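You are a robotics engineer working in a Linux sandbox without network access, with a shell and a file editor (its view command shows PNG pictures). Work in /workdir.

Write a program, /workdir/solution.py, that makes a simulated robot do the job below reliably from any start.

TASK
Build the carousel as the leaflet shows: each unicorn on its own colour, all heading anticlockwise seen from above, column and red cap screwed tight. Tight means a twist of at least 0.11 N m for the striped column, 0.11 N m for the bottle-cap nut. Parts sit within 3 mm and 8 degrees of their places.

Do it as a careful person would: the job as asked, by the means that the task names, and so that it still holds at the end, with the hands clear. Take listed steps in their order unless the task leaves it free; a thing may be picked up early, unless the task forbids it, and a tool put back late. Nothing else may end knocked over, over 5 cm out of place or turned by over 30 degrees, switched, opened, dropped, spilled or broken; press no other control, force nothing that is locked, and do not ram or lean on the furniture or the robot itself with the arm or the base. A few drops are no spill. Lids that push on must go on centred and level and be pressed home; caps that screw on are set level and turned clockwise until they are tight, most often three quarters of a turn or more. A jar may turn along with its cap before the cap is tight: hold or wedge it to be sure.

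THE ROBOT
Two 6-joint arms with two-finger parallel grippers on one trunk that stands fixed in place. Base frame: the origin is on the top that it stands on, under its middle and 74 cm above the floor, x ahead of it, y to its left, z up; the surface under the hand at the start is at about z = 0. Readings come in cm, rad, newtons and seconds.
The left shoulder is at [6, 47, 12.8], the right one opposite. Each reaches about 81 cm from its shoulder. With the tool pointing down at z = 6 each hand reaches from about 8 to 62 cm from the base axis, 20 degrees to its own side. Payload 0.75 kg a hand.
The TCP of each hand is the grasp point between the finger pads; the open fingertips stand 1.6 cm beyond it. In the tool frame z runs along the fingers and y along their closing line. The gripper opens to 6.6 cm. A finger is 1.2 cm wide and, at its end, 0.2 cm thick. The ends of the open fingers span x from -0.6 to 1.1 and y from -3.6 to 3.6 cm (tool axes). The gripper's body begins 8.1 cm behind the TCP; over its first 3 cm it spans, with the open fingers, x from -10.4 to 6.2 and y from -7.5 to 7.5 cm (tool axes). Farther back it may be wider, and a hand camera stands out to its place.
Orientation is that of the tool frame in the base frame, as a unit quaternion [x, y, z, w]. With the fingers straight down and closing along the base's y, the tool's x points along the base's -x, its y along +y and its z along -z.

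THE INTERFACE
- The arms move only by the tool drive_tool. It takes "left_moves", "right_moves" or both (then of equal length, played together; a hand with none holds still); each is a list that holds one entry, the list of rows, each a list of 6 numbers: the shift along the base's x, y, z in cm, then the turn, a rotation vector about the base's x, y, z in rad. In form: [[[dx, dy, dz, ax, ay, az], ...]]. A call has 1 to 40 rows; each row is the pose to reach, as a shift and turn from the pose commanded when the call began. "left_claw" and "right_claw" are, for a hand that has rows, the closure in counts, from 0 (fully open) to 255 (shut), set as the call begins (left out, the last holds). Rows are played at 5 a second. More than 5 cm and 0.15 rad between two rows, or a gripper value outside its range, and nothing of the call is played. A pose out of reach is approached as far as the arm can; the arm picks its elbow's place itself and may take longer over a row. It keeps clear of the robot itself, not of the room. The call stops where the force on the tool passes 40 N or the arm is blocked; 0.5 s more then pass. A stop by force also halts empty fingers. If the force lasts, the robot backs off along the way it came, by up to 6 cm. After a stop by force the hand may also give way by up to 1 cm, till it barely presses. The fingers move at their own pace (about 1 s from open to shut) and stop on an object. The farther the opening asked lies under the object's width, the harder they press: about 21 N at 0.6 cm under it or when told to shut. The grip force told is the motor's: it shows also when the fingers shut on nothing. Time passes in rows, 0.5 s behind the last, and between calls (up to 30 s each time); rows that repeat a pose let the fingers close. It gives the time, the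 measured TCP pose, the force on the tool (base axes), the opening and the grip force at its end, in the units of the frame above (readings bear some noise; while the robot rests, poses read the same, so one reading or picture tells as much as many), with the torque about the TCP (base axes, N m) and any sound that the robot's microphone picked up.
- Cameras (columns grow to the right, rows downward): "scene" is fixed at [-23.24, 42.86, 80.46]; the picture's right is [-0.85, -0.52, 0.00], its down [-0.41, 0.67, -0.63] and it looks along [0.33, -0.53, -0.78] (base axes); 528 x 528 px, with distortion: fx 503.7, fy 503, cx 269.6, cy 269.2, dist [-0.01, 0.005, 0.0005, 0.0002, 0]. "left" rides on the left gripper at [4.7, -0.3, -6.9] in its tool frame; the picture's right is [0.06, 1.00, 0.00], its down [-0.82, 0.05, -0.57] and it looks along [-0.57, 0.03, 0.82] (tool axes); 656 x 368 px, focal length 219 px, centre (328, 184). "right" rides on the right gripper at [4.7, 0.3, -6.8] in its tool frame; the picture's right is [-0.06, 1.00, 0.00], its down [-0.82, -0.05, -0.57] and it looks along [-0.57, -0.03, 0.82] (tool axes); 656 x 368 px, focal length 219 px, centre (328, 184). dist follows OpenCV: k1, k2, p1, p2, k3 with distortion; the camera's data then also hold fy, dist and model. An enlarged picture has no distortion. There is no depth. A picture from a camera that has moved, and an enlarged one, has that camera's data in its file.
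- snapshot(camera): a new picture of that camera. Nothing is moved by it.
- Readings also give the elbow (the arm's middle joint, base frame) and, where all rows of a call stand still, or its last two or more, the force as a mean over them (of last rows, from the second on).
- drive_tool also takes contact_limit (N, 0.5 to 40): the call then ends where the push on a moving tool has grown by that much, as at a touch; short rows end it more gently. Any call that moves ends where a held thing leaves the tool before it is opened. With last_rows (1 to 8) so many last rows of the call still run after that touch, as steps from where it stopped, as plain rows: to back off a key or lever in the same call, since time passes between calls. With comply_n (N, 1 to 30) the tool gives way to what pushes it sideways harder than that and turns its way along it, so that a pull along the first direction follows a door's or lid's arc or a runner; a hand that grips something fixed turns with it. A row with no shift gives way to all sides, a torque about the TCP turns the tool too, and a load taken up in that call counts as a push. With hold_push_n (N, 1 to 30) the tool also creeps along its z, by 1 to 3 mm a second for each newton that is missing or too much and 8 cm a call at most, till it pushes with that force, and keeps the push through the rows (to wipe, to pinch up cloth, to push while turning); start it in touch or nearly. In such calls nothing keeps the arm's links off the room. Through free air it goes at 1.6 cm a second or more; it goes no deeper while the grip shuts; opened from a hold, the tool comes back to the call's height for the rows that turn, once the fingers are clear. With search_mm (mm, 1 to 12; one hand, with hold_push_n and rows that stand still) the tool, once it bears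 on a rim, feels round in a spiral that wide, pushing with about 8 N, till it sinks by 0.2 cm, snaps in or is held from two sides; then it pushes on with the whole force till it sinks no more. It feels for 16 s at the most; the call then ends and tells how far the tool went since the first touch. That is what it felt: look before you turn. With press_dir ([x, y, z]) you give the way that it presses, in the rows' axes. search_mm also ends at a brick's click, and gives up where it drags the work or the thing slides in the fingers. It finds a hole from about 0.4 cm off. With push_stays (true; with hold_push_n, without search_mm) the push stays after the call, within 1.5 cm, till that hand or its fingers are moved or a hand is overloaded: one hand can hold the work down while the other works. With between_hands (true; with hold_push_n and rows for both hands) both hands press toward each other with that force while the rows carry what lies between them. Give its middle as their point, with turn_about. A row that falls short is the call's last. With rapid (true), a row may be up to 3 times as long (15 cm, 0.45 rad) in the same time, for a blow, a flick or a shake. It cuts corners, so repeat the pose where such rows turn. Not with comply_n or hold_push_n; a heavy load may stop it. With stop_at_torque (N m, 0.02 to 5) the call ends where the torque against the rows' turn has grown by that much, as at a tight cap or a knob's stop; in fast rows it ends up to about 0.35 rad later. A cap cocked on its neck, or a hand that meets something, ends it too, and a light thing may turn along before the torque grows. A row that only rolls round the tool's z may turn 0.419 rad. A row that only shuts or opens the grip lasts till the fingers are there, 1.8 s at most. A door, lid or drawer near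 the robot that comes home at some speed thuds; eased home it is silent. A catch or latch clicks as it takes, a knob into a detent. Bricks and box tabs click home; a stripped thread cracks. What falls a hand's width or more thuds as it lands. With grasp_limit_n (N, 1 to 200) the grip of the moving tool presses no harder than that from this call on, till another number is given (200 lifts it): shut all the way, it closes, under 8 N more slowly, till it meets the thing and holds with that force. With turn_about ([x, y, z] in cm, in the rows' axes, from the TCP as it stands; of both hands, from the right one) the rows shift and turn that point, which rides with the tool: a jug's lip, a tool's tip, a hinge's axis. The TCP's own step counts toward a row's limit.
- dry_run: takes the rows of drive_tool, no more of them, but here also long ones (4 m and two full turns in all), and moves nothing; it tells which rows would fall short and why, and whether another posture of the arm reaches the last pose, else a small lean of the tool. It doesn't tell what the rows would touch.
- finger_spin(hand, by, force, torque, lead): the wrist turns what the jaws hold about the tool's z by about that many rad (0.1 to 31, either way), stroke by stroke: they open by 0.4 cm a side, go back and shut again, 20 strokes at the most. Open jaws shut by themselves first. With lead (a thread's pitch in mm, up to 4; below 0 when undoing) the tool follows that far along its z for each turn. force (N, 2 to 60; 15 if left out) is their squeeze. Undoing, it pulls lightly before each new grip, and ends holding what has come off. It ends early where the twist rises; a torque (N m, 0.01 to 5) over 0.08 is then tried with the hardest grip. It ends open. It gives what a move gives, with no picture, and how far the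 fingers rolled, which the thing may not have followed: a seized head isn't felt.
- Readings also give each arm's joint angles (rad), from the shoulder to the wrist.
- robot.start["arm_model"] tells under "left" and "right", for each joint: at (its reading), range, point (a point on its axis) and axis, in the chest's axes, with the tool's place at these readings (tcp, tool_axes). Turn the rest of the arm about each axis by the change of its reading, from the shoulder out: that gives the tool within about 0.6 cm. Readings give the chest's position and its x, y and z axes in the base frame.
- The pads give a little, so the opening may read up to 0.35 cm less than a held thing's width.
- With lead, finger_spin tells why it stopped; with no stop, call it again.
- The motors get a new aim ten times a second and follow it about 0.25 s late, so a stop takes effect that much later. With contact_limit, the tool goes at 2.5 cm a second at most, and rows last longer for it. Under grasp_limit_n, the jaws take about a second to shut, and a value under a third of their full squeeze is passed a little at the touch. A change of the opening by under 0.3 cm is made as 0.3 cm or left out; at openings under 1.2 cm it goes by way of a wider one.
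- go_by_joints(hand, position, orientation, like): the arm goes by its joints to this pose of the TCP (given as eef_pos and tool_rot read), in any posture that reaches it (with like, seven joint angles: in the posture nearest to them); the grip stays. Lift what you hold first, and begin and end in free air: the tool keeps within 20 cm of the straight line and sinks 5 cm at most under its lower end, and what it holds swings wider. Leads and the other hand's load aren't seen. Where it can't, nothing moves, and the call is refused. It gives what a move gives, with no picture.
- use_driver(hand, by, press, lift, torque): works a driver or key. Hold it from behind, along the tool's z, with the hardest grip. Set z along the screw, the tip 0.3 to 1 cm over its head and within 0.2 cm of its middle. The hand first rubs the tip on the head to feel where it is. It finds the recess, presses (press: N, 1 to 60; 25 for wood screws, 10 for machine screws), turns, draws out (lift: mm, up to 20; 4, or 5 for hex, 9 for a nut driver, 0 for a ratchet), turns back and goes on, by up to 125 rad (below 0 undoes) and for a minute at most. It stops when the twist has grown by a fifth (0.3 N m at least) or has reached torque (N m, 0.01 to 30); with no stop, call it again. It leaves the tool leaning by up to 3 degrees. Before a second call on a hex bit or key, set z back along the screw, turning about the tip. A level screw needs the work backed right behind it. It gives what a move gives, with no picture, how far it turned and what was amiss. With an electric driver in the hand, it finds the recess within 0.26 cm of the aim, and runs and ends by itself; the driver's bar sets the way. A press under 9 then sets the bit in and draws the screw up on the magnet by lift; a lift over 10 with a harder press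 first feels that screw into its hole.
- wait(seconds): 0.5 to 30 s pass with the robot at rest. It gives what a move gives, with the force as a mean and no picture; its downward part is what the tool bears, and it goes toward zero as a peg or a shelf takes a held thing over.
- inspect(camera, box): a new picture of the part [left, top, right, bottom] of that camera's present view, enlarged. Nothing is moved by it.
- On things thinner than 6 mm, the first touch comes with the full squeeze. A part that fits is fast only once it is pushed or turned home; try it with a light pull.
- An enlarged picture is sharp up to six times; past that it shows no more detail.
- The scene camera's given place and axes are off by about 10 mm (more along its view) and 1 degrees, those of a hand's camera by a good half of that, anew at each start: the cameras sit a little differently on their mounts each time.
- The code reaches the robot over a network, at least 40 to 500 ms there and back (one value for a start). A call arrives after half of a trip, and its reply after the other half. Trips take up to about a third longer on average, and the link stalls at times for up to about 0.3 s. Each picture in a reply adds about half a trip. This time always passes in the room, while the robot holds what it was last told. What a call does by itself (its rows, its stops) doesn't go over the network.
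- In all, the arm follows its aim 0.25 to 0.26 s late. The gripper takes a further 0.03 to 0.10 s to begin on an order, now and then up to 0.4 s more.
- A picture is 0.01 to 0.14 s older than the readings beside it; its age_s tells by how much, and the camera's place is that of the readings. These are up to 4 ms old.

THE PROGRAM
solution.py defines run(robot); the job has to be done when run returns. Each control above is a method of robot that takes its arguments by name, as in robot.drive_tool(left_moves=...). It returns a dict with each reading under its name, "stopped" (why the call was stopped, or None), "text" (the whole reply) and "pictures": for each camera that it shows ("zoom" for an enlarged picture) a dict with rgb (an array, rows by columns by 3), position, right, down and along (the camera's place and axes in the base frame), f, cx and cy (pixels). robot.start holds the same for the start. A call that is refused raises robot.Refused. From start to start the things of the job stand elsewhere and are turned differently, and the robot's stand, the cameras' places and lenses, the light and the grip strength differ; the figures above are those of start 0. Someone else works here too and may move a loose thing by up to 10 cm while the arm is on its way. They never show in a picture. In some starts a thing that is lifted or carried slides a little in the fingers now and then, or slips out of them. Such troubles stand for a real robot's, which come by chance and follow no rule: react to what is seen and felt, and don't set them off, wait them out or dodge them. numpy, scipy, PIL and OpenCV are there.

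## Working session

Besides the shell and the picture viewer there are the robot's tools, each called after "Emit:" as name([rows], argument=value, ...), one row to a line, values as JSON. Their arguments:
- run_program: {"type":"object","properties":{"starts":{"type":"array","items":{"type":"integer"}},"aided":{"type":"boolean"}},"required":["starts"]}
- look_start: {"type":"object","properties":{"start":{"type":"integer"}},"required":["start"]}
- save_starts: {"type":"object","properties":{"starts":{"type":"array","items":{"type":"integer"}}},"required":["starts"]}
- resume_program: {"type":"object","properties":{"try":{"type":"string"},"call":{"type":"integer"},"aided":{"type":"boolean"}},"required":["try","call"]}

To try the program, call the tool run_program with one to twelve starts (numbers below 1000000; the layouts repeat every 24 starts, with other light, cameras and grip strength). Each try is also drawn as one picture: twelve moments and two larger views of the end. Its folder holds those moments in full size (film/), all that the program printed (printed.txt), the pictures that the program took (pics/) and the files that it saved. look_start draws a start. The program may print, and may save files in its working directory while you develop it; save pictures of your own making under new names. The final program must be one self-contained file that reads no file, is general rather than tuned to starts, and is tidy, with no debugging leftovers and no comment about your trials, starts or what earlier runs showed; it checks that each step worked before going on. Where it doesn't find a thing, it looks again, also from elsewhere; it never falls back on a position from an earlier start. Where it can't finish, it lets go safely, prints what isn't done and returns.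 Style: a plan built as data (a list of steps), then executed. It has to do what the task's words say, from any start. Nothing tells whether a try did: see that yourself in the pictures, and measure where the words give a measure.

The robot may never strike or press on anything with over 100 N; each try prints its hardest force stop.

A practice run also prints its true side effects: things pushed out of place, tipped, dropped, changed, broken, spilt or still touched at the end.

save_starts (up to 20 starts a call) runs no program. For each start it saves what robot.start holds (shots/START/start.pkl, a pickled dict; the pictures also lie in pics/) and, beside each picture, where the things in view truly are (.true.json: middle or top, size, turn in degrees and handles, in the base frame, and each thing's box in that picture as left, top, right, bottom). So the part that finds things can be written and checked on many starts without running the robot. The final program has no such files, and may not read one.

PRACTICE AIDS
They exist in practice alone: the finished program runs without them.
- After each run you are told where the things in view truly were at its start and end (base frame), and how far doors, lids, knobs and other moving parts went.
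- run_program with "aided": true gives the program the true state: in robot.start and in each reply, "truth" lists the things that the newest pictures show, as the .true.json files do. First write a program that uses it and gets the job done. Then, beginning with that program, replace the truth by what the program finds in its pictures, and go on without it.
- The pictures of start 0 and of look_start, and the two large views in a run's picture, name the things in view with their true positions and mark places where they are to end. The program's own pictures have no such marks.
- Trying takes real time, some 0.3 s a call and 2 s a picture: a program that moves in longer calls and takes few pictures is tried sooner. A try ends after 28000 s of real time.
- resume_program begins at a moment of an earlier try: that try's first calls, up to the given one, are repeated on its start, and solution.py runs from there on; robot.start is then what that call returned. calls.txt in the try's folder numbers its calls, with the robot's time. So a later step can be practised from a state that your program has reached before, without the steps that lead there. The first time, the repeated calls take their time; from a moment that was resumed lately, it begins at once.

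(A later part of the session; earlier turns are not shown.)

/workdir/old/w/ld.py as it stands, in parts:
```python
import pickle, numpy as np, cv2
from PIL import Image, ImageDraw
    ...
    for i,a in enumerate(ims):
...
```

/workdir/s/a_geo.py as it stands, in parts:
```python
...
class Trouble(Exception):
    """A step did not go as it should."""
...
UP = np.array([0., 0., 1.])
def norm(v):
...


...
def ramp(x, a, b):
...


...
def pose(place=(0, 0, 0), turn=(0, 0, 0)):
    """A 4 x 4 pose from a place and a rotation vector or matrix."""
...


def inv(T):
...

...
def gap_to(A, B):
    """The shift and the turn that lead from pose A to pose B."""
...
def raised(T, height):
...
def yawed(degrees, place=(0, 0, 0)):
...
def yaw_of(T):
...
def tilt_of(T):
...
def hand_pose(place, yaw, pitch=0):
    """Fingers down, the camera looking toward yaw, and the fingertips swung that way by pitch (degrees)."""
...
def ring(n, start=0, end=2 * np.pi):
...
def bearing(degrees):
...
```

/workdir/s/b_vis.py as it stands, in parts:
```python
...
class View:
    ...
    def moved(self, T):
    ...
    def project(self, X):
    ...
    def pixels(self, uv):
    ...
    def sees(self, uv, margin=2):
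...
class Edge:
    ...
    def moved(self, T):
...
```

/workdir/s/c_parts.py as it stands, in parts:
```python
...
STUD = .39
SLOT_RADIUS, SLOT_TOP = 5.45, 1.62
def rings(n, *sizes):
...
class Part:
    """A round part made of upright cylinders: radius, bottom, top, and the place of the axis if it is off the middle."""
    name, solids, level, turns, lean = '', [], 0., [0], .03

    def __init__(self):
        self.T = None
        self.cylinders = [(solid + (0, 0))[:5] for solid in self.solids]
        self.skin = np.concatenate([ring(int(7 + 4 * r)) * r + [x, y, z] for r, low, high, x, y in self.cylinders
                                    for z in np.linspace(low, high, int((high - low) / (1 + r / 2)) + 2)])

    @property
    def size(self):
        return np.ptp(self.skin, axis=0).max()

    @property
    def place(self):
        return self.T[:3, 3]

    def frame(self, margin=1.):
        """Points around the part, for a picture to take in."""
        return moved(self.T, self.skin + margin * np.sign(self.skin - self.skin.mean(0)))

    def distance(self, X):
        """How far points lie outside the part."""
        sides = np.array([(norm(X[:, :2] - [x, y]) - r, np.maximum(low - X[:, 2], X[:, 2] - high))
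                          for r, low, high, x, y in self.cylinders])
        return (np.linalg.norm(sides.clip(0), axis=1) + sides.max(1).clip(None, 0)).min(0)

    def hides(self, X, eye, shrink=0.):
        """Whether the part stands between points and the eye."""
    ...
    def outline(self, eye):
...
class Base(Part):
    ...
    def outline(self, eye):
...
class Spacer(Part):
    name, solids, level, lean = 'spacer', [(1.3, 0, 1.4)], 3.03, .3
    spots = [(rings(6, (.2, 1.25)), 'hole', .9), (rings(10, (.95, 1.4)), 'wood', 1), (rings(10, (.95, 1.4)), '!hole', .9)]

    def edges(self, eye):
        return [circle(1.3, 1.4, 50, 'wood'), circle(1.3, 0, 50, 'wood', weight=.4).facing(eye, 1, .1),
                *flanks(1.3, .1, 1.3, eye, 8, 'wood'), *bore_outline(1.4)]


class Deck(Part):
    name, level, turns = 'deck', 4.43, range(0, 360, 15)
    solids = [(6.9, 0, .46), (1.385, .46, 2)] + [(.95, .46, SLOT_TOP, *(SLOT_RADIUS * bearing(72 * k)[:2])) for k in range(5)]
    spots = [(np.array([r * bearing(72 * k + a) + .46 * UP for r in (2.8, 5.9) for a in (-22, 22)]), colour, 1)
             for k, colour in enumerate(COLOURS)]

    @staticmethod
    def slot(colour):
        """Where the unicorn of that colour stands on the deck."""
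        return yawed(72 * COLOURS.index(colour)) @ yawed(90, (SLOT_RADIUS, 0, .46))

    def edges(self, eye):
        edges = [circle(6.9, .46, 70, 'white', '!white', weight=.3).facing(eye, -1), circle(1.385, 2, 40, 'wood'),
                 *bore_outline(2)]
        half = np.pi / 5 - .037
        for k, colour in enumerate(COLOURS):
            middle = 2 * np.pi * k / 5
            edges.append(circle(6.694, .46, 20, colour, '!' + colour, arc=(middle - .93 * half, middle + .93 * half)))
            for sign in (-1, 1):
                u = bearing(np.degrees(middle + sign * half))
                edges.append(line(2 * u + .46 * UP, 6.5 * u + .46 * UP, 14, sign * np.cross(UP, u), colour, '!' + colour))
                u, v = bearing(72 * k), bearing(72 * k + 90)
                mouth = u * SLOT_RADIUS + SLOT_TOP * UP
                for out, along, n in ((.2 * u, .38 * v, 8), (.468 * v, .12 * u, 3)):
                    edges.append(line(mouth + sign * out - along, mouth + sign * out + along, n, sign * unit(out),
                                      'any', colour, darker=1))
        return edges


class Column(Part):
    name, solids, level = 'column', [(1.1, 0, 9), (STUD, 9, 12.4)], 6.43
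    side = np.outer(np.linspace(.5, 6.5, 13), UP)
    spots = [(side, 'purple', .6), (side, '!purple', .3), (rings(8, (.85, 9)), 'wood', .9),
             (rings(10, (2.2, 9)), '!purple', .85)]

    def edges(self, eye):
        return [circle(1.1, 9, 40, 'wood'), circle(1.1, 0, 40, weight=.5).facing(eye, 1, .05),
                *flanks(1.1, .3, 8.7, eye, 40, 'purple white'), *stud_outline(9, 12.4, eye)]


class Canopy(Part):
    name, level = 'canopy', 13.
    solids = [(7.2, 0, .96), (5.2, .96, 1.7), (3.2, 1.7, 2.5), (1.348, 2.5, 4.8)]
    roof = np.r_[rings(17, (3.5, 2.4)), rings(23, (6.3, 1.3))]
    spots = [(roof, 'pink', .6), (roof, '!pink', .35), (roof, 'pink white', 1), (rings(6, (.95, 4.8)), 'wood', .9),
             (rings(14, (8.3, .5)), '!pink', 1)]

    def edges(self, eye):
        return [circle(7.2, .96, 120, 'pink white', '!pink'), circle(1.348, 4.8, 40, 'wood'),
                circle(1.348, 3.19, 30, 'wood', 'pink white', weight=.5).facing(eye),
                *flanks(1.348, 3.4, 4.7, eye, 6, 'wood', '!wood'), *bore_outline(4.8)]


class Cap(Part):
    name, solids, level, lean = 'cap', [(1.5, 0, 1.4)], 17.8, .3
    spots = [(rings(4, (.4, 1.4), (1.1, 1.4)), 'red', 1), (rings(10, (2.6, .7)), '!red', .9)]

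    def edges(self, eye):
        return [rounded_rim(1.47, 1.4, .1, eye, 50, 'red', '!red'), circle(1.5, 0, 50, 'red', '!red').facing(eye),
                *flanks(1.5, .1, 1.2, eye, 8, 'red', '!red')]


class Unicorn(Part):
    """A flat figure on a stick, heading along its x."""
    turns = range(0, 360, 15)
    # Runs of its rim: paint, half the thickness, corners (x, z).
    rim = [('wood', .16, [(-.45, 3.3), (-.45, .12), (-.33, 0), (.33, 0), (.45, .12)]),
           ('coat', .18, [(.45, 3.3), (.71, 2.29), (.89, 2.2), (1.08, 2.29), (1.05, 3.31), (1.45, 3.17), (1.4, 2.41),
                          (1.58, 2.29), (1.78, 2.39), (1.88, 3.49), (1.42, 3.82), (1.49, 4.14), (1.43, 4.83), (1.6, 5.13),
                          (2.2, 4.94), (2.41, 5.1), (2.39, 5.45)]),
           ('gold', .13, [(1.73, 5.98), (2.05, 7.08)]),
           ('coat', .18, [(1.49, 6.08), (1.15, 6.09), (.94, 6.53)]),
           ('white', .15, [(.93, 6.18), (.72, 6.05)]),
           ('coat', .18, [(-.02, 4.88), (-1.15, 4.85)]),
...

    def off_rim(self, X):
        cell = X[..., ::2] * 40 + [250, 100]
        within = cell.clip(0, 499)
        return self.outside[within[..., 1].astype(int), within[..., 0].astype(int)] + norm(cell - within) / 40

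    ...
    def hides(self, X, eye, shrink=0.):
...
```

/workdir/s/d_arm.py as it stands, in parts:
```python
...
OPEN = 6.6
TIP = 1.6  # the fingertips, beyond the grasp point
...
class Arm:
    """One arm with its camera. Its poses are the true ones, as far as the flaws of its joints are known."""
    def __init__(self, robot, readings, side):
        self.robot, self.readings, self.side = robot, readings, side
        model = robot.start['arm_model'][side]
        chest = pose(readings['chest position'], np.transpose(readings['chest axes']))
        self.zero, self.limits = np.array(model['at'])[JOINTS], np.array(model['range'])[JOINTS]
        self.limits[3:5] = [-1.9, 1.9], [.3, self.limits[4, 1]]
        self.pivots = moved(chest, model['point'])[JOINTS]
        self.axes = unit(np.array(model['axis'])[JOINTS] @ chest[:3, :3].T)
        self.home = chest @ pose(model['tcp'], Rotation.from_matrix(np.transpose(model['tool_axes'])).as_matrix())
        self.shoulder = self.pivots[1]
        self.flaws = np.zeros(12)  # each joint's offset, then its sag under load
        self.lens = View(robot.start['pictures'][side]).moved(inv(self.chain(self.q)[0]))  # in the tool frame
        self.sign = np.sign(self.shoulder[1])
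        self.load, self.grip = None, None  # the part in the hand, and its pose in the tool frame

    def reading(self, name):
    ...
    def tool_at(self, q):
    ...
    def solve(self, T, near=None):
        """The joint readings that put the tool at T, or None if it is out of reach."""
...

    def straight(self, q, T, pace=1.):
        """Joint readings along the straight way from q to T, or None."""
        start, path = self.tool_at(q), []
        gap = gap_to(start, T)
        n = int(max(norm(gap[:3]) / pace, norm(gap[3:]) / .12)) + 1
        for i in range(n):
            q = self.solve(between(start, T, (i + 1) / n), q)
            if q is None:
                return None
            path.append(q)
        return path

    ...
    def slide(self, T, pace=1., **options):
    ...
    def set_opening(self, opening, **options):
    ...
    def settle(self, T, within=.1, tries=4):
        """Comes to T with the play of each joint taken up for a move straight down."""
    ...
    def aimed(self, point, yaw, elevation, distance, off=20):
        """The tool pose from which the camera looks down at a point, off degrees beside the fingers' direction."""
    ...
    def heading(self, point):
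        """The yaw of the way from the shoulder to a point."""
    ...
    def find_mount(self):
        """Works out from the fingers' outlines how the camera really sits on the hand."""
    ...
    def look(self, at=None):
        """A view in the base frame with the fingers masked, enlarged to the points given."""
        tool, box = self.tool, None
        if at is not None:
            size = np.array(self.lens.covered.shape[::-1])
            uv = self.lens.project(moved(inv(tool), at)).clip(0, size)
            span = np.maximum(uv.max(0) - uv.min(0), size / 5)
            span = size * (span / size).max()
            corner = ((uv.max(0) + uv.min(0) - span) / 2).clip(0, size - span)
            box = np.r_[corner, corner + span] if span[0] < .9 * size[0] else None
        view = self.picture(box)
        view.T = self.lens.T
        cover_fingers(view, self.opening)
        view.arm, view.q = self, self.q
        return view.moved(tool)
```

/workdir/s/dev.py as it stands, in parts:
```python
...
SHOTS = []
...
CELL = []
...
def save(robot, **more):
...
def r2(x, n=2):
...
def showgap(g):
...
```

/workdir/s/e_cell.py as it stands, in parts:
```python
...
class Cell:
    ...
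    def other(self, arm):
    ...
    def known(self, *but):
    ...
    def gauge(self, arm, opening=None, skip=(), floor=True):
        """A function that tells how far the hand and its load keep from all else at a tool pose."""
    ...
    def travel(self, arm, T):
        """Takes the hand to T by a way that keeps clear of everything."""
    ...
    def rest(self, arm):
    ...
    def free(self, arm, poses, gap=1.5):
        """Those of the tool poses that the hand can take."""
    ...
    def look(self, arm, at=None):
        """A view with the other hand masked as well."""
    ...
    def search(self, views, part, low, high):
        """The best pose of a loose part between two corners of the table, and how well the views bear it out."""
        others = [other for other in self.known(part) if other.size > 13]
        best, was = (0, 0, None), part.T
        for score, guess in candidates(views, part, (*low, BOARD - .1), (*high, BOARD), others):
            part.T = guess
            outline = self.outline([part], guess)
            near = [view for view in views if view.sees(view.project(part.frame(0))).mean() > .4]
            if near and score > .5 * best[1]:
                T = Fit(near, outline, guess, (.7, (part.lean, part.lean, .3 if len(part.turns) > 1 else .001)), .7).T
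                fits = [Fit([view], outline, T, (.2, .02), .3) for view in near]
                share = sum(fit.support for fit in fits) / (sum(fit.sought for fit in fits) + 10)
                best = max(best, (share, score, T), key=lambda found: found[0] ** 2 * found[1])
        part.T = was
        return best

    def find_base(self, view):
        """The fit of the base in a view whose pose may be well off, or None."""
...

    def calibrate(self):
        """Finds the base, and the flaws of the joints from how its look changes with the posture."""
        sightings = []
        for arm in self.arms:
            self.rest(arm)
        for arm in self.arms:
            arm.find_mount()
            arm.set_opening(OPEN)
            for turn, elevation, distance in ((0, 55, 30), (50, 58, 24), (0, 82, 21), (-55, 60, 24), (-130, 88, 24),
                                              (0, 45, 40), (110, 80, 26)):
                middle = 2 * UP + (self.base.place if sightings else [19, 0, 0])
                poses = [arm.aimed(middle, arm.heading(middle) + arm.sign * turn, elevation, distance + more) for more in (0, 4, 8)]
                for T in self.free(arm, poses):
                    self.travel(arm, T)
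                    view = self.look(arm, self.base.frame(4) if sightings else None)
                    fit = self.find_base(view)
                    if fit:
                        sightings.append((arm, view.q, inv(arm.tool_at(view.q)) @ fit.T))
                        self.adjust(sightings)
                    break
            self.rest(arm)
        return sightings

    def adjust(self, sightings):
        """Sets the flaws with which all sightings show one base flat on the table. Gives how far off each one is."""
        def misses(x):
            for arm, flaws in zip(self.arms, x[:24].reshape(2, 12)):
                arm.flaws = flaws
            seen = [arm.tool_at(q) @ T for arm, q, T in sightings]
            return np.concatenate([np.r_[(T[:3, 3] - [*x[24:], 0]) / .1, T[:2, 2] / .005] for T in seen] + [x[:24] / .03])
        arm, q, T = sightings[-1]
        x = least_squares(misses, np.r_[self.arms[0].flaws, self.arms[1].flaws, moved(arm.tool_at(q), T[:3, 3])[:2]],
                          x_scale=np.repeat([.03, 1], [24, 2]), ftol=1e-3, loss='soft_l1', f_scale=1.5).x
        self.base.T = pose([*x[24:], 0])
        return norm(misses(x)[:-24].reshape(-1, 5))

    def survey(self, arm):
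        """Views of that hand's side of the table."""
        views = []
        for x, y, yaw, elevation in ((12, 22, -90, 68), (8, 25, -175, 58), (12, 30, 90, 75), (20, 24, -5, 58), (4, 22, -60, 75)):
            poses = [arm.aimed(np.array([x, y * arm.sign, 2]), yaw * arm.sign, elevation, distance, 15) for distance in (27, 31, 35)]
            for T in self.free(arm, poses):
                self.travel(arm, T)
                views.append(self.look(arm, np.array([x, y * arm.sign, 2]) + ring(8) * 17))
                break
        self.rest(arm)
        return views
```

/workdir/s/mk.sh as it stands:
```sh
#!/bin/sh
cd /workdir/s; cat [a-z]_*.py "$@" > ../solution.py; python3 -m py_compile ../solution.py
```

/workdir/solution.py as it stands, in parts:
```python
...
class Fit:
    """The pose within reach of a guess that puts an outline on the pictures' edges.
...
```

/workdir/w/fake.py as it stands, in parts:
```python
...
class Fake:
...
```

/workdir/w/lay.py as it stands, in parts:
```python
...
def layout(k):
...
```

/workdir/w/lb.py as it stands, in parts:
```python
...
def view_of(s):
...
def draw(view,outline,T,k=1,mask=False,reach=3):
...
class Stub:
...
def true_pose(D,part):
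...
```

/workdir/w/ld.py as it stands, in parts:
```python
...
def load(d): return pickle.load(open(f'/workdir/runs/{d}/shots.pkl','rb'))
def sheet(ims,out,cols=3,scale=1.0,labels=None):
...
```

```bash
cd /workdir/s && python3 - <<'EOF'
s=open('c_parts.py').read()
s=s.replace("""    name, solids, level, turns, lean = '', [], 0., [0], .03
""","""    name, solids, level, turns, lean = '', [], 0., [0], .03
    width, hold, pitches = 0., (0, 0, 0), [0]  # between the pads; the pad's point that meets the axis, and how high
""")
s=s.replace('''    def distance(self, X):
        """How far points lie outside the part."""''','''    def grasps(self):
        """Tool poses, in the part's frame, for taking it."""
        x, z, height = self.hold
        return [hand_pose(height * UP, yaw, pitch) @ pose((-x, 0, -z)) for pitch in self.pitches for yaw in range(0, 360, 15)]

    def distance(self, X):
        """How far points lie outside the part."""''')
s=s.replace("[(1.3, 0, 1.4)], 3.03, .3\n","[(1.3, 0, 1.4)], 3.03, .3\n    width, hold, pitches = 2.6, (.35, 1, .95), [0, 15, 30]\n")
s=s.replace("'deck', 4.43, range(0, 360, 15)\n","'deck', 4.43, range(0, 360, 15)\n    width, hold, pitches = 2.77, (.35, 1, 1.45), [0, 15]\n")
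s=s.replace("[(1.1, 0, 9), (STUD, 9, 12.4)], 6.43\n","[(1.1, 0, 9), (STUD, 9, 12.4)], 6.43\n    width, hold = 2.2, (0, 0, 8)\n")
s=s.replace("name, level = 'canopy', 13.\n","name, level = 'canopy', 13.\n    width, hold, pitches = 2.7, (.35, 1, 4.15), [15, 25]\n")
s=s.replace("[(1.5, 0, 1.4)], 17.8, .3\n","[(1.5, 0, 1.4)], 17.8, .3\n    width, hold, pitches = 3, (.3, 1, .95), [0, 15, 30]\n")
s=s.replace("    turns = range(0, 360, 15)\n    # Runs","    turns, width = range(0, 360, 15), .36\n    # Runs")
s=s.replace('''    def off_rim(self''','''    def grasps(self):
        return [hand_pose((0, 0, 4.1), yaw, pitch) @ pose((-.35, 0, -.8)) for yaw in (0, 180) for pitch in (-30, 25, 35)]

    def off_rim(self''')
open('c_parts.py','w').write(s)

s=open('d_arm.py').read()
s=s.replace("        self.load, self.grip = None","        self.tint = np.ones(3, np.float32)  # the camera's colour cast\n        self.load, self.grip = None")
s=s.replace("        view.T = self.lens.T\n","        view.T, view.image = self.lens.T, view.image / self.tint\n")
open('d_arm.py','w').write(s)

s=open('e_cell.py').read()
a=s.index('    def calibrate(self)'); b=s.index('    def adjust(self')
s=s[:a]+'''    def calibrate(self):
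        """Finds the base, and each arm's flaws from how the base's look changes with the posture."""
        sightings = []
        for arm in self.arms:
            self.rest(arm)
        for arm in self.arms:
            arm.find_mount()
            arm.set_opening(OPEN)
            for turn, elevation, distance in ((0, 60, 28), (0, 45, 38), (50, 58, 24), (0, 82, 21), (-55, 60, 24), (-130, 88, 24),
                                              (110, 80, 26), (0, 55, 26)):
                middle = 2 * UP + (self.base.place if sightings else [19, 0, 0])
                poses = [arm.aimed(middle, arm.heading(middle) + arm.sign * turn, elevation, distance + more) for more in (0, 4, 8)]
                for T in self.free(arm, poses):
                    self.travel(arm, T)
                    view = self.look(arm, self.base.frame(3) if sightings else None)
                    fit = self.find_base(view)
                    if fit:
                        sightings.append((arm, view.q, inv(arm.tool_at(view.q)) @ fit.T))
                        self.adjust(sightings)
                        table = view.project(moved(fit.T, rings(60, (9.3, 0), (10, 0))))
                        table = view.image[view.pixels(table)][view.sees(table)]
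                        arm.tint *= np.median(table / (table.mean(1, keepdims=True) + 1e-3), axis=0) ** .7
                    break
            self.rest(arm)
        return sightings

'''+s[b:]
a=s.index('    def survey(self')
s=s[:a]+'''    def views_of(self, arm, middle, radius, ways):
        """Views of a patch of the table from these directions: yaw, elevation and distance."""
        views = []
        for yaw, elevation, distance in ways:
            poses = [arm.aimed(np.r_[middle[:2], 3], yaw, elevation + steeper, distance + more, 20)
                     for more in (0, 4, 8) for steeper in (0, 12)]
            for T in self.free(arm, poses):
                self.travel(arm, T)
                views.append(self.look(arm, np.r_[middle[:2], 3] + ring(8) * radius))
                break
        return views

    def survey(self):
        """Finds the loose parts."""
        sides = []
        for arm in self.arms:
            sides.append([view for x, y, yaw, elevation in ((12, 22, -90, 68), (10, 25, -175, 60), (12, 26, 90, 75), (18, 24, -5, 60))
                          for view in self.views_of(arm, (x, y * arm.sign), 18, [(yaw * arm.sign, elevation, 33)])])
            self.rest(arm)
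        for part in self.parts[1:]:
            found = [(*self.search(views, part, (-8, 24 * arm.sign - 20), (40, 24 * arm.sign + 20)), arm, views)
                     for arm, views in zip(self.arms, sides)]
            share, score, part.T, arm, views = max(found, key=lambda f: f[0] ** 2 * f[1])
            if share < .35 and part.T is not None:
                views += self.views_of(arm, part.place, 8, [(arm.heading(part.place) + turn, 55, 24) for turn in (-70, 0, 70)])
                share, score, part.T = self.search(views, part, part.place[:2] - 10, part.place[:2] + 10)
            if share < .3:
                raise Trouble(f'the {part.name} is nowhere to be seen')
'''
s=s.replace('''                T = Fit(near, outline, guess, (.7, (part.lean, part.lean, .3 if len(part.turns) > 1 else .001)), .7).T
''','''                starts = [guess @ yawed(turn) for turn in ((-12, 0, 12) if part in self.unicorns else (0,))]
                T = max((Fit(near, outline, start, (.7, part.slack), .7) for start in starts), key=lambda fit: fit.merit).T
''')
open('e_cell.py','w').write(s)
s=open('c_parts.py').read()
s=s.replace('''    @property
    def place(self):''','''    @property
    def slack(self):
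        """How far off a guess of its turn may be, about each of its axes."""
        return np.array([self.lean, self.lean, .3 if len(self.turns) > 1 else .001])

    @property
    def place(self):''')
open('c_parts.py','w').write(s)
EOF
cat > f_job.py <<'EOF'


# ---------------------------------------------------------------- taking and placing

class Job(Cell):
    """The moves that build the carousel."""

    def seat(self, part):
        """Where the part belongs."""
        if part in self.unicorns:
            return self.deck.T @ self.deck.slot(part.colour)
        return self.base.T @ pose(part.level * UP)

    def entry(self, part):
        """How far above its seat the part begins to engage."""
        if part in self.unicorns:
            return SLOT_TOP - .46
        return (7.6 if part.level < 7.6 else self.column.level + 12.4) - part.level

    def settings(self, arm, part, grip):
        """The part's poses at its seat that the hand can serve with this grip, each with a mark for how well."""
        held, arm.load, arm.grip = (arm.load, arm.grip), part, grip
        room = self.gauge(arm, part.width + 1.2, [self.base, self.spacer, self.deck][:2 + (part is not self.spacer)], False)
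        arm.load, arm.grip = held
        seat, marks = self.seat(part), []
        for T in [seat] if part in self.unicorns else [seat @ yawed(yaw) for yaw in range(0, 360, 15)]:
            tool = T @ inv(grip)
            q = arm.solve(raised(tool, self.entry(part) + 1.5))
            if q is not None and arm.solve(tool, q) is not None:
                marks.append((arm.ease(q) + min(self.hand_room(arm, tool, part.width + 1.2, part), 2), T))
        return sorted(marks, key=lambda mark: -mark[0])

    def hand_room(self, arm, T, opening, part):
        held, arm.load = arm.load, None
        room = self.gauge(arm, opening, [part], False)(T)
        arm.load = held
        return room

    def choose_grasp(self, arm, part):
        """The best tool pose for taking the part, in the part's frame."""
        room, best = self.gauge(arm, part.width + 1.6, [part], False), (-9, None)
        setting = {}
        for grasp in part.grasps():
            T = part.T @ grasp
            gap = min(room(T), room(raised(T, 3)))
            q = arm.solve(T) if gap > .15 and min(gap, 1.5) > best[0] - 2 else None
            if q is not None:
                key = tuple(np.round(grasp[2, :3], 2)) + (round(yaw_of(grasp @ pose(turn=(0, np.pi, 0)))),) * (part in self.unicorns)
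                if key not in setting:
                    setting[key] = max([mark for mark, _ in self.settings(arm, part, inv(grasp))], default=-9)
                mark = 2 * min(gap, 1.5) + arm.ease(q) + setting[key] - tilt_of(T @ pose(turn=(0, np.pi, 0))) / 60
                best = max(best, (mark, grasp), key=lambda choice: choice[0])
        if best[1] is None:
            raise Trouble(f'the {arm.side} hand cannot get at the {part.name}')
        return best[1]

    def refit(self, arm, part, reach=.7):
        """Looks at a part that should be near where it is believed to be. Tells whether it is."""
        view = self.look(arm, part.frame(reach + .5))
        fit = Fit([view], self.outline([part], part.T), part.T, ((reach, reach, .25), part.slack), reach)
        if fit.share > .5 and fit.support > 12:
            part.T = fit.T
            return True
        return False

    def pick(self, arm, part):
        grasp = self.choose_grasp(arm, part)
        arm.set_opening(min(part.width + 2.4, OPEN) if part in self.unicorns else OPEN)
        top = part.skin[:, 2].max() - grasp[2, 3] + TIP
        self.travel(arm, raised(part.T @ grasp, max(top, 3) + 3))
        if not self.refit(arm, part):
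            raise Trouble(f'the {part.name} is not where it was')
        arm.set_opening(part.width + 1.6)
        arm.settle(raised(part.T @ grasp, 2.5))
        if not self.refit(arm, part, .4):
            raise Trouble(f'the {part.name} is not where it was')
        arm.settle(raised(part.T @ grasp, 1.5))
        arm.slide(part.T @ grasp, .4)
        arm.set_opening(0)
        if abs(arm.opening + .1 - part.width) > .35:
            raise Trouble(f'the fingers missed the {part.name}')
        arm.load, arm.grip = part, inv(arm.tool) @ part.T
        arm.grip[1, 3] = 0
        arm.slide(raised(arm.tool, 2.5), .5)
        arm.slide(raised(arm.tool, 3), 1.5)

    def watch(self, arm, points, across, elevations):
        """Puts a hand where its camera sees these points, looking as nearly along the line across as it can."""
        middle, choices = points.mean(0), []
        for yaw in arm.heading(middle) + np.arange(-105, 106, 15):
            for elevation in elevations:
                for distance in (19, 23, 27):
                    poses = [arm.aimed(middle, yaw, elevation, distance, off) for off in (15, 30, 42)]
                    eye = moved(poses[0], arm.lens.T[:3, 3])
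                    hidden = np.any([part.hides(moved(inv(part.T), points), moved(inv(part.T), eye), .12)
                                     for part in self.known()], axis=0).mean()
                    mark = min(abs(bearing(yaw) @ across), .9) - 3 * hidden - distance / 50 - abs(elevation - elevations[0]) / 100
                    choices += [(mark - k / 20, T) for k, T in enumerate(poses)]
        for T in self.free(arm, (T for _, T in sorted(choices, key=lambda choice: -choice[0])), 3):
            return self.travel(arm, T)
        raise Trouble(f'the {arm.side} hand finds no place to watch from')

    def register(self, view, parts, at):
        """The move that takes these parts of the carousel to where the view shows them, or None."""
        slack = (.5, (.012, .012, .03 if self.deck in parts else .001))
        fit = Fit([view], self.outline(parts, at), at, slack, .7)
        return fit.T @ inv(at) if fit.share > .5 and fit.support > 20 else None

    def shift_built(self, move):
        for part in self.built:
            part.T = move @ part.T

    def measure(self, arm, watcher, marks):
        """Sees with both hands how the held part stands to the marks, which are parts of the carousel."""
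        part = arm.load
        scene = np.concatenate([mark.frame(.3) for mark in marks] + [part.frame(.5)])
        at, views = raised(self.seat(part), self.entry(part)), []
        if part.size < 13 or part is self.column:
            view = self.look(arm, scene)
            move = self.register(view, marks, at)
            if move is not None:
                self.shift_built(move)
                at = move @ at
                views.append(view.moved(inv(arm.tool)))
        view = self.look(watcher, scene)
        move = self.register(view, marks, at)
        if move is None:
            raise Trouble('the carousel is not where it was')
        views.append(view.moved(inv(arm.tool) @ inv(move)))
        part.T = arm.tool @ arm.grip
        fit = Fit(views, self.outline([part], part.T), arm.grip, (.4, (.05, .05, part.slack[2] / 5)), .7)
        if fit.share < .4:
            raise Trouble(f'the {part.name} is not in the hand as it should be')
        arm.grip = fit.T
        part.T = arm.tool @ arm.grip

    def line_up(self, arm, watcher, marks, turn, height, within):
        """Brings the held part to that height straight above its seat."""
        part = arm.load
        for _ in range(5):
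            self.measure(arm, watcher, marks)
            goal = raised(self.seat(part) @ turn, height)
            miss = gap_to(part.T, goal)
            good = norm(miss[:2]) < .25 and norm(miss[3:5]) < .03 and abs(miss[2]) < .5
            arm.settle(goal @ inv(arm.grip), within)
            if good:
                return
        raise Trouble(f'the {part.name} cannot be lined up')

    def bring(self, arm, part, marks):
        """Carries the held part over its seat and lines it up. Gives its turn there."""
        watcher = self.other(arm)
        self.rest(watcher)
        settings = self.settings(arm, part, arm.grip)
        if not settings:
            raise Trouble(f'the {arm.side} hand cannot bring the {part.name} to its place')
        turn = inv(self.seat(part)) @ settings[0][1]
        hover = raised(settings[0][1], self.entry(part) + 1.5)
        self.travel(arm, hover @ inv(arm.grip))
        arm.settle(raised(hover, -.5) @ inv(arm.grip), .3)
        points = moved(hover, np.outer([-1.6, -1, -.5, 0], UP))
        self.watch(watcher, points, arm.tool[:3, 1], (22, 14, 30) if part.size < 13 else (8, 3, 13))
        self.line_up(arm, watcher, marks, turn, self.entry(part) + .7, .06)
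        return turn

    def release(self, arm):
        part = arm.load
        arm.load = None
        arm.set_opening(part.width + 1.6)
        arm.slide(raised(arm.tool, 3.5), 1)
EOF
python3 - <<'EOF'
s=open('/workdir/s/d_arm.py').read()
s=s.replace('''    def straight(self''','''    def ease(self, q):
        """A mark for a posture: 0 for a comfortable one, less for one that is stretched or twisted."""
        return -float(3 * ramp(q[2], .7, .2) + ramp(abs(q[5]), .5, 3) + ramp(abs(q[3]), .5, 1.8) + 2 * ramp(q[4], .7, .3))

    def straight(self''')
open('/workdir/s/d_arm.py','w').write(s)
EOF
cat >> dev.py <<'EOF'
def now():
    return CELL[0].arms[0].readings['time']
def trace(cls, name, after=None):
    inner = getattr(cls, name)
    def outer(self, *a, **k):
        r = inner(self, *a, **k)
        print(f'{now():.0f} {name}', after(self, r, *a, **k) if after else '')
        return r
    setattr(cls, name, outer)
_fit = Fit.__init__
FITS = []
def _fit2(self, views, outline, guess, *a, **k):
    _fit(self, views, outline, guess, *a, **k)
    FITS.append(f'[#{",".join(str(getattr(v, "n", "")) for v in views)} sh {self.share:.2f} sup {self.support:.0f} d {showgap(gap_to(guess, self.T))}]')
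Fit.__init__ = _fit2
def lastfits(n):
    return ' '.join(FITS[-n:])
def force(a):
    return f"F {r2(a.reading('wrist_force'), 1)} M {r2(a.reading('wrist_torque'))} open {a.opening}"
def tru(name):
    for s in SHOTS[::-1]:
        for x in s['truth'] or []:
            if name in x['name']:
                return x
trace(Job, 'refit', lambda s, r, arm, part, *a: f'{part.name} {r} {lastfits(1)}')
trace(Job, 'register', lambda s, r, *a: lastfits(1))
trace(Job, 'measure', lambda s, r, arm, *a: f'{lastfits(1)} off {showgap(gap_to(s.seat(arm.load), arm.load.T))}')
trace(Job, 'pick', lambda s, r, arm, part: f'{part.name} grip {r2(arm.grip[:3, 3])} {r2(arm.grip[:3, 2])} {force(arm)}')
trace(Job, 'watch', lambda s, r, arm, *a: f'{r2(arm.tool[:3, 3], 1)} {r2(arm.tool[:3, 2])}')
trace(Arm, 'settle', lambda s, r, T, *a: f'{showgap(gap_to(T, s.tool))} {force(s)}')
def state(c):
    return dict(parts={p.name: p.T for p in c.parts}, built=[p.name for p in c.built], fixtures=[f.T for f in c.fixtures],
                arms=[dict(flaws=a.flaws, lens=a.lens.T, tint=a.tint, load=a.load and a.load.name, grip=a.grip) for a in c.arms])
CALLS = [0]
_call = Arm.call
def _call2(self, control, **k):
    CALLS[0] += 1
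    return _call(self, control, **k)
Arm.call = _call2
STATES = {}
def mark(c, label):
    STATES[CALLS[0]] = pickle.loads(pickle.dumps(state(c)))
    print(f'== {label}: call {CALLS[0]} t {now():.0f}')
EOF
cat > exp4.py <<'EOF'
def run(robot):
    c = Job(robot)
    try:
        S = c.calibrate()
        print('n', len(S), 'miss', r2(c.adjust(S), 1), 'base', r2(c.base.place), [r2(a.tint) for a in c.arms])
        c.survey()
        mark(c, 'survey')
        for part in (c.spacer, c.deck, c.column):
            arm = c.arms[int(part.place[1] < 0)]
            c.pick(arm, part)
            mark(c, 'picked')
            turn = c.bring(arm, part, [c.base] + [c.deck] * (part is c.column))
            mark(c, 'brought')
            if part is c.column:
                break
            seat = c.seat(part) @ turn
            for h in (c.entry(part) - .5, .6, 0):
                r = arm.slide(raised(seat, h) @ inv(arm.grip), .3, contact_limit=10)
                print('down', h, r['stopped'], showgap(gap_to(seat, part.T)), force(arm))
            c.release(arm)
            part.T = seat
            c.built.append(part)
            c.refit(c.other(arm), part)
            part.T = seat
            c.rest(arm)
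            mark(c, 'placed')
    except Exception:
        traceback.print_exc()
    save(robot, states=STATES)
EOF
./mk.sh dev.py exp4.py
cd ../w; cat > t2.py <<'EOF'
exec(open('fake.py').read())
import time
def setup(k):
    r=Fake(k); c=Job(r); D={'start':{'truth':list(layout(k).values())}}
    for p in c.parts: p.T=true_pose(D,p)[0]
    for a in c.arms: c.rest(a)
    return c
from lay import layout
Job.refit=lambda *a:True
Job.measure=lambda *a:None
_so=Arm.set_opening
def so(s,o,**k):
    _so(s,o or W[0],**k)
Arm.set_opening=so
W=[0]
if __name__=='__main__':
  for k in map(int,sys.argv[1:]):
    c=setup(k); t=time.time(); txt=str(k)
    for part in [c.spacer,c.deck,c.column,*c.unicorns,c.canopy,c.cap]:
        arm=c.arms[int(part.place[1]<0)]; W[0]=part.width
        try:
            c.pick(arm,part); txt+=f' |{part.name[:3]} {tilt_of(arm.grip@pose(turn=(0,np.pi,0))):.0f}'
            turn=c.bring(arm,part,[]); seat=c.seat(part)@turn; arm.slide(seat@inv(arm.grip)); txt+=f' r{c.hand_room(arm,arm.tool,part.width+1.2,part):.1f} e{arm.ease(arm.q):.1f}'
            c.release(arm)
        except Trouble as e:
            txt+=f' !{e}'; arm.load=None; part.T=c.seat(part)
        c.built.append(part)
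    print(txt,'%.0f'%(time.time()-t))
EOF
python3 t2.py 0 1 23
```

```text
0 |spa 15 r1.4 e-0.0 |dec 0 r1.1 e-0.0 |col 0 r4.0 e-0.0 |pin 30 r1.0 e-1.5 |yel 30 !there is no free way for the left hand |gre 25 r0.7 e-0.0 |blu 25 r0.7 e-0.3 |pur 25 r0.7 e-0.3 |can 15 r1.4 e-0.0 |cap 15 r0.8 e-0.0 14
1 |spa 0 r1.4 e-0.0 |dec 0 r1.1 e-0.0 |col 0 r4.0 e-0.0 |pin 30 r1.1 e-0.4 |yel 30 !there is no free way for the left hand |gre 30 !there is no free way for the left hand |blu 30 r0.9 e-0.5 |pur 30 r0.0 e-0.0 |can 15 r1.4 e-0.0 |cap 0 r0.9 e-0.0 13
23 |spa 0 r1.4 e-0.0 |dec 0 r1.1 e-0.0 |col 0 r4.0 e-0.0 |pin 30 r1.0 e-0.5 |yel 30 r1.0 e-0.0 |gre 25 r0.7 e-0.2 |blu 25 r0.7 e-0.4 |pur 25 !the right hand cannot bring the purple unicorn to its place |can 15 r1.3 e-0.0 |cap 0 r0.9 e-0.0 14
```

Emit:
run_program(starts=[5,13], aided=true)

```text
start 5: the program ran to its end; ended at 165 s after 76 calls; force stops 0; side effects: none; picture: runs/012_start5/film.png
truly, at the start (base frame, cm): carousel base middle [20.3, -2.3, 3.8], turned -42.0 degrees; wooden spacer middle [17.1, 22.8, 1.3], turned -81.0 degrees; carousel deck middle [4.9, -23.8, 1.6], turned 95.0 degrees; pink carousel unicorn middle [7.9, 24.0, 4.2], turned -90.0 degrees; yellow carousel unicorn middle [1.9, 24.0, 4.2], turned -90.0 degrees; green carousel unicorn middle [13.9, 24.0, 4.2], turned -90.0 degrees; blue carousel unicorn middle [7.9, 15.0, 4.2], turned -90.0 degrees; purple carousel unicorn middle [13.9, 15.0, 4.2], turned -90.0 degrees; striped canopy middle [22.2, -27.0, 3.0], turned 89.0 degrees; striped column middle [22.0, 15.0, 6.8], turned 90.0 degrees; bottle-cap nut middle [19.3, 27.7, 1.3], turned 121.0 degrees; carousel leaflet middle [45.5, -6.5, 13.3], turned -96.0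 degrees; rider board middle [12.5, 19.5, 1.1], turned -90.0 degrees; canopy board middle [13.4, -26.9, 0.3], turned -91.0 degrees
truly, at the end (base frame, cm): carousel base middle [20.3, -2.3, 3.8], turned -42.0 degrees; wooden spacer middle [17.1, 22.8, 1.3], turned -81.0 degrees; carousel deck middle [4.9, -23.8, 1.6], turned 95.0 degrees; pink carousel unicorn middle [7.9, 24.0, 4.2], turned -90.0 degrees; yellow carousel unicorn middle [1.9, 24.0, 4.2], turned -90.0 degrees; green carousel unicorn middle [13.9, 24.0, 4.2], turned -90.0 degrees; blue carousel unicorn middle [7.9, 15.0, 4.2], turned -90.0 degrees; purple carousel unicorn middle [13.9, 15.0, 4.2], turned -90.0 degrees; striped canopy middle [22.2, -27.0, 3.0], turned 89.0 degrees; striped column middle [22.0, 15.0, 6.8], turned 90.0 degrees; bottle-cap nut middle [19.3, 27.7, 1.3], turned 121.0 degrees; rider board middle [12.5, 19.5, 1.1], turned -90.0 degrees; canopy board middle [13.4, -26.9, 0.3], turned -91.0 degrees; carousel leaflet middle [45.5, -6.5, 13.3], turned -96.0 degrees
n 15 miss [1.8, 1.1, 2.1, 3.5, 4.3, 1.5, 0.6, 2.9, 1.3, 1.9, 0.5, 1.6, 2.3, 2.1, 0.9] base [20.19, -1.97, 0.0] [[0.99, 0.99, 1.02], [1.0, 0.99, 1.02]]
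Traceback (most recent call last):
  File "solution.py", line 1334, in run
    c.survey()
    ~~~~~~~~^^
  File "solution.py", line 1081, in survey
    raise Trouble(f'the {part.name} is nowhere to be seen')
<run_path>.Trouble: the column is nowhere to be seen

start 13: the program ran to its end; ended at 285 s after 137 calls; force stops 0; side effects: uc deck is still touched; picture: runs/012_start13/film.png
truly, at the start (base frame, cm): carousel base middle [17.5, -1.0, 3.8], turned -107.0 degrees; wooden spacer middle [-1.3, 27.8, 1.1], turned 147.0 degrees; carousel deck middle [0.9, -29.6, 1.6], turned -78.0 degrees; pink carousel unicorn middle [8.7, 24.5, 4.2], turned -92.0 degrees; yellow carousel unicorn middle [2.7, 24.7, 4.2], turned -92.0 degrees; green carousel unicorn middle [14.7, 24.3, 4.2], turned -92.0 degrees; blue carousel unicorn middle [8.4, 15.5, 4.2], turned -92.0 degrees; purple carousel unicorn middle [14.4, 15.3, 4.2], turned -92.0 degrees; striped canopy middle [23.2, -27.5, 3.0], turned -171.0 degrees; striped column middle [22.5, 15.0, 6.8], turned 88.0 degrees; bottle-cap nut middle [20.8, 26.9, 1.3], turned -113.0 degrees; carousel leaflet middle [43.4, 4.0, 13.3], turned -91.0 degrees; rider board middle [13.1, 19.8, 1.1], turned -92.0 degrees; canopy board middle [12.5, -23.4, 0.3], turned -85.0 degrees
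truly, at the end (base frame, cm): carousel base middle [17.5, -1.0, 3.8], turned -107.0 degrees; wooden spacer middle [17.5, -1.0, 3.7], turned -52.0 degrees; carousel deck middle [17.3, -0.7, 9.3], turned -28.0 degrees; pink carousel unicorn middle [8.8, 24.5, 4.2], turned -92.0 degrees; yellow carousel unicorn middle [2.8, 24.7, 4.2], turned -92.0 degrees; green carousel unicorn middle [14.8, 24.3, 4.2], turned -92.0 degrees; blue carousel unicorn middle [8.5, 15.5, 4.2], turned -92.0 degrees; purple carousel unicorn middle [14.5, 15.3, 4.2], turned -92.0 degrees; striped canopy middle [23.2, -27.5, 3.0], turned -171.0 degrees; striped column middle [22.5, 15.0, 6.8], turned 88.0 degrees; bottle-cap nut middle [20.8, 26.8, 1.3], turned -113.0 degrees; rider board middle [13.2, 19.8, 1.1], turned -92.0 degrees; canopy board middle [12.5, -23.4, 0.3], turned -85.0 degrees; carousel leaflet middle [43.4, 4.0, 13.3], turned -91.0 degrees
p [0.45, 0.0, 1.97] [-0.0, -0.01, -1.0] F [0.6, 1.8, -10.0] M [-0.27, 0.16, -0.1] open 2.33
== picked: call 100 t 197
212 settle [-0.07, -0.01, 0.1] [0.1, 0.0, -0.1] F [0.9, -1.2, 3.7] M [0.06, -0.06, -0.06] open 2.33
216 watch [11.5, -8.5, 14.8] [0.57, 0.56, -0.6]
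216 register [#32 sh 0.97 sup 65 d [-0.01, 0.06, -0.03] [0.1, -0.0, 0.0]]
216 register [#33 sh 0.91 sup 99 d [0.15, -0.23, -0.03] [-0.3, -0.1, -0.0]]
216 measure [#32,33 sh 0.86 sup 74 d [0.0, -0.0, 0.04] [-0.5, 1.5, -0.0]] off [-0.11, -0.04, 5.54] [0.2, -2.7, 164.9]
229 settle [0.01, -0.12, 0.14] [-0.3, -0.0, 0.2] F [1.6, -5.5, 6.1] M [0.31, 0.0, -0.04] open 2.33
== brought: call 111 t 229
down 4.07 None [-0.11, 0.0, 4.03] [0.3, 0.3, 0.4] F [1.4, -3.5, 5.2] M [0.31, -0.02, -0.01] open 2.33
down 0.6 None [-0.11, 0.06, 0.67] [-0.2, 0.2, -0.2] F [1.8, -5.3, 5.9] M [0.3, 0.02, 0.02] open 2.33
down 0 None [-0.01, -0.04, 0.03] [-0.5, -0.1, -0.3] F [0.7, -4.7, 5.5] M [0.25, 0.11, 0.03] open 2.33
238 refit spacer True [#34 sh 0.69 sup 45 d [0.16, -0.23, -0.13] [-0.3, -0.3, -0.0]]
== placed: call 118 t 241
245 refit deck True [#35 sh 0.85 sup 303 d [0.11, -0.17, 0.41] [-0.2, -2.2, -0.3]]
254 settle [0.04, 0.07, 0.04] [-0.1, 0.0, 0.2] F [-0.5, -0.3, 6.5] M [-0.31, -0.17, -0.01] open 4.4
254 refit deck True [#36 sh 0.86 sup 259 d [-0.05, -0.04, -0.04] [-0.0, 0.0, -0.1]]
263 settle [0.02, 0.09, -0.02] [-0.1, 0.2, -0.3] F [2.1, 1.4, 6.8] M [-0.31, -0.12, 0.08] open 4.4
270 pick deck grip [0.31, 0.0, 2.42] [0.0, 0.0, -1.0] F [-2.7, 1.0, -10.3] M [0.38, 0.18, -0.08] open 2.7
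== picked: call 132 t 270
280 settle [-0.06, 0.05, -0.04] [-0.1, -0.2, 0.2] F [-0.6, -4.1, 1.0] M [0.16, -0.01, 0.05] open 2.7
284 watch [8.2, 9.8, 12.2] [0.67, -0.68, -0.3]
284 register [#37 sh 0.56 sup 53 d [0.06, -0.04, 0.02] [-0.2, 0.1, 0.0]]
Traceback (most recent call last):
  File "solution.py", line 1340, in run
    turn = c.bring(arm, part, [c.base] + [c.deck] * (part is c.column))
  File "solution.py", line 1244, in bring
    self.line_up(arm, watcher, marks, turn, self.entry(part) + .7, .06)
    ~~~~~~~~~~~~^^^^^^^^^^^^^^^^^^^^^^^^^^^^^^^^^^^^^^^^^^^^^^^^^^^^^^^
  File "solution.py", line 1222, in line_up
    self.measure(arm, watcher, marks)
    ~~~~~~~~~~~~^^^^^^^^^^^^^^^^^^^^^
  File "solution.py", line 1291, in outer
    r = inner(self, *a, **k)
  File "solution.py", line 1214, in measure
    raise Trouble(f'the {part.name} is not in the hand as it should be')
<run_path>.Trouble: the deck is not in the hand as it should be
```

```bash
cd /workdir/w; head -c 1500 ../runs/012_start13/printed.txt; cat >> lb.py <<'EOF'
def job_of(D,s=None):
    c=Job(Stub(D)); s=s or D['shots'][-1]
    for p in c.parts: p.T=s['parts'][p.name]
    return c
def part_of(c,name): return [p for p in c.parts if p.name.startswith(name)][0]
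def overlay(D,i,names,mask=True,k=1,reach=.6):
    """fits each named part alone and draws it"""
    s=D['shots'][i]; c=job_of(D,s); v=view_of(s); E=[]; txt=str(i)
    for n in names:
        p=part_of(c,n); o=c.outline([p],p.T); f=Fit([v],o,p.T,(.5,p.slack),reach); txt+=f' {n} {f.share:.2f} {f.support:.0f}'
        E+=[e.moved(f.T) for e in o(v.eye(f.T))]
    return draw(v,lambda e:E,pose(),k,mask),txt
EOF
cat > t13.py <<'EOF'
exec(open('lb.py').read())
D=load('012_start13')
R=[overlay(D,31,['spacer']),overlay(D,32,['spacer','base']),overlay(D,33,['spacer','base']),overlay(D,37,['deck','base'])]
sheet([r[0] for r in R],'a.png',2,1,[r[1] for r in R])
EOF
python3 t13.py
```

```text
n 13 miss [1.0, 0.7, 0.9, 0.7, 1.7, 0.2, 1.1, 0.8, 1.3, 1.3, 2.9, 1.7, 0.8] base [18.06, -1.05, 0.0] [[1.05, 0.98, 0.98], [0.96, 0.98, 1.06]]
== survey: call 85 t 153
172 refit spacer True [#30 sh 0.95 sup 94 d [0.18, -0.22, 0.44] [0.8, -0.6, 0.3]]
181 settle [-0.03, 0.06, 0.04] [0.1, -0.2, 0.1] F [0.9, -0.3, 5.7] M [0.14, -0.04, 0.07] open 4.15
181 refit spacer True [#31 sh 0.92 sup 91 d [0.02, -0.01, 0.03] [-0.2, -0.1, -0.1]]
190 settle [-0.01, 0.05, 0.03] [-0.1, -0.2, 0.3] F [-0.7, -2.7, 5.3] M [0.14, -0.12, 0.06] open 4.15
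197 pick spacer grip [0.45, 0.0, 1.97] [-0.0, -0.01, -1.0] F [0.6, 1.8, -10.0] M [-0.27, 0.16, -0.1] open 2.33
== picked: call 100 t 197
212 settle [-0.07, -0.01, 0.1] [0.1, 0.0, -0.1] F [0.9, -1.2, 3.7] M [0.06, -0.06, -0.06] open 2.33
216 watch [11.5, -8.5, 14.8] [0.57, 0.56, -0.6]
216 register [#32 sh 0.97 sup 65 d [-0.01, 0.06, -0.03] [0.1, -0.0, 0.0]]
216 register [#33 sh 0.91 sup 99 d [0.15, -0.23, -0.03] [-0.3, -0.1, -0.0]]
216 measure [#32,33 sh 0.86 sup 74 d [0.0, -0.0, 0.04] [-0.5, 1.5, -0.0]] off [-0.11, -0.04, 5.54] [0.2, -2.7, 164.9]
229 settle [0.01, -0.12, 0.14] [-0.3, -0.0, 0.2] F [1.6, -5.5, 6.1] M [0.31, 0.0, -0.04] open 2.33
== brought: call 111 t 229
down 4.07 None [-0.11, 0.0, 4.03] [0.3, 0.3, 0.4] F [1.4, -3.5, 5.2] M [0.31, -0.02, -0.01] open 2.33
down 0.6 None [-0.11, 0.06, 0.67] [-0.2, 0.2, -0.2] F [1.8, -5.3, 5.9] M [0.3, 0.02, 0.02] open 2.33
down 0 None [-0.01, -0.04, 0.03] [-0.5, -0.1, -0.3] F [0.7, -4.7, 5.5] M [0.25, 0.11,
```

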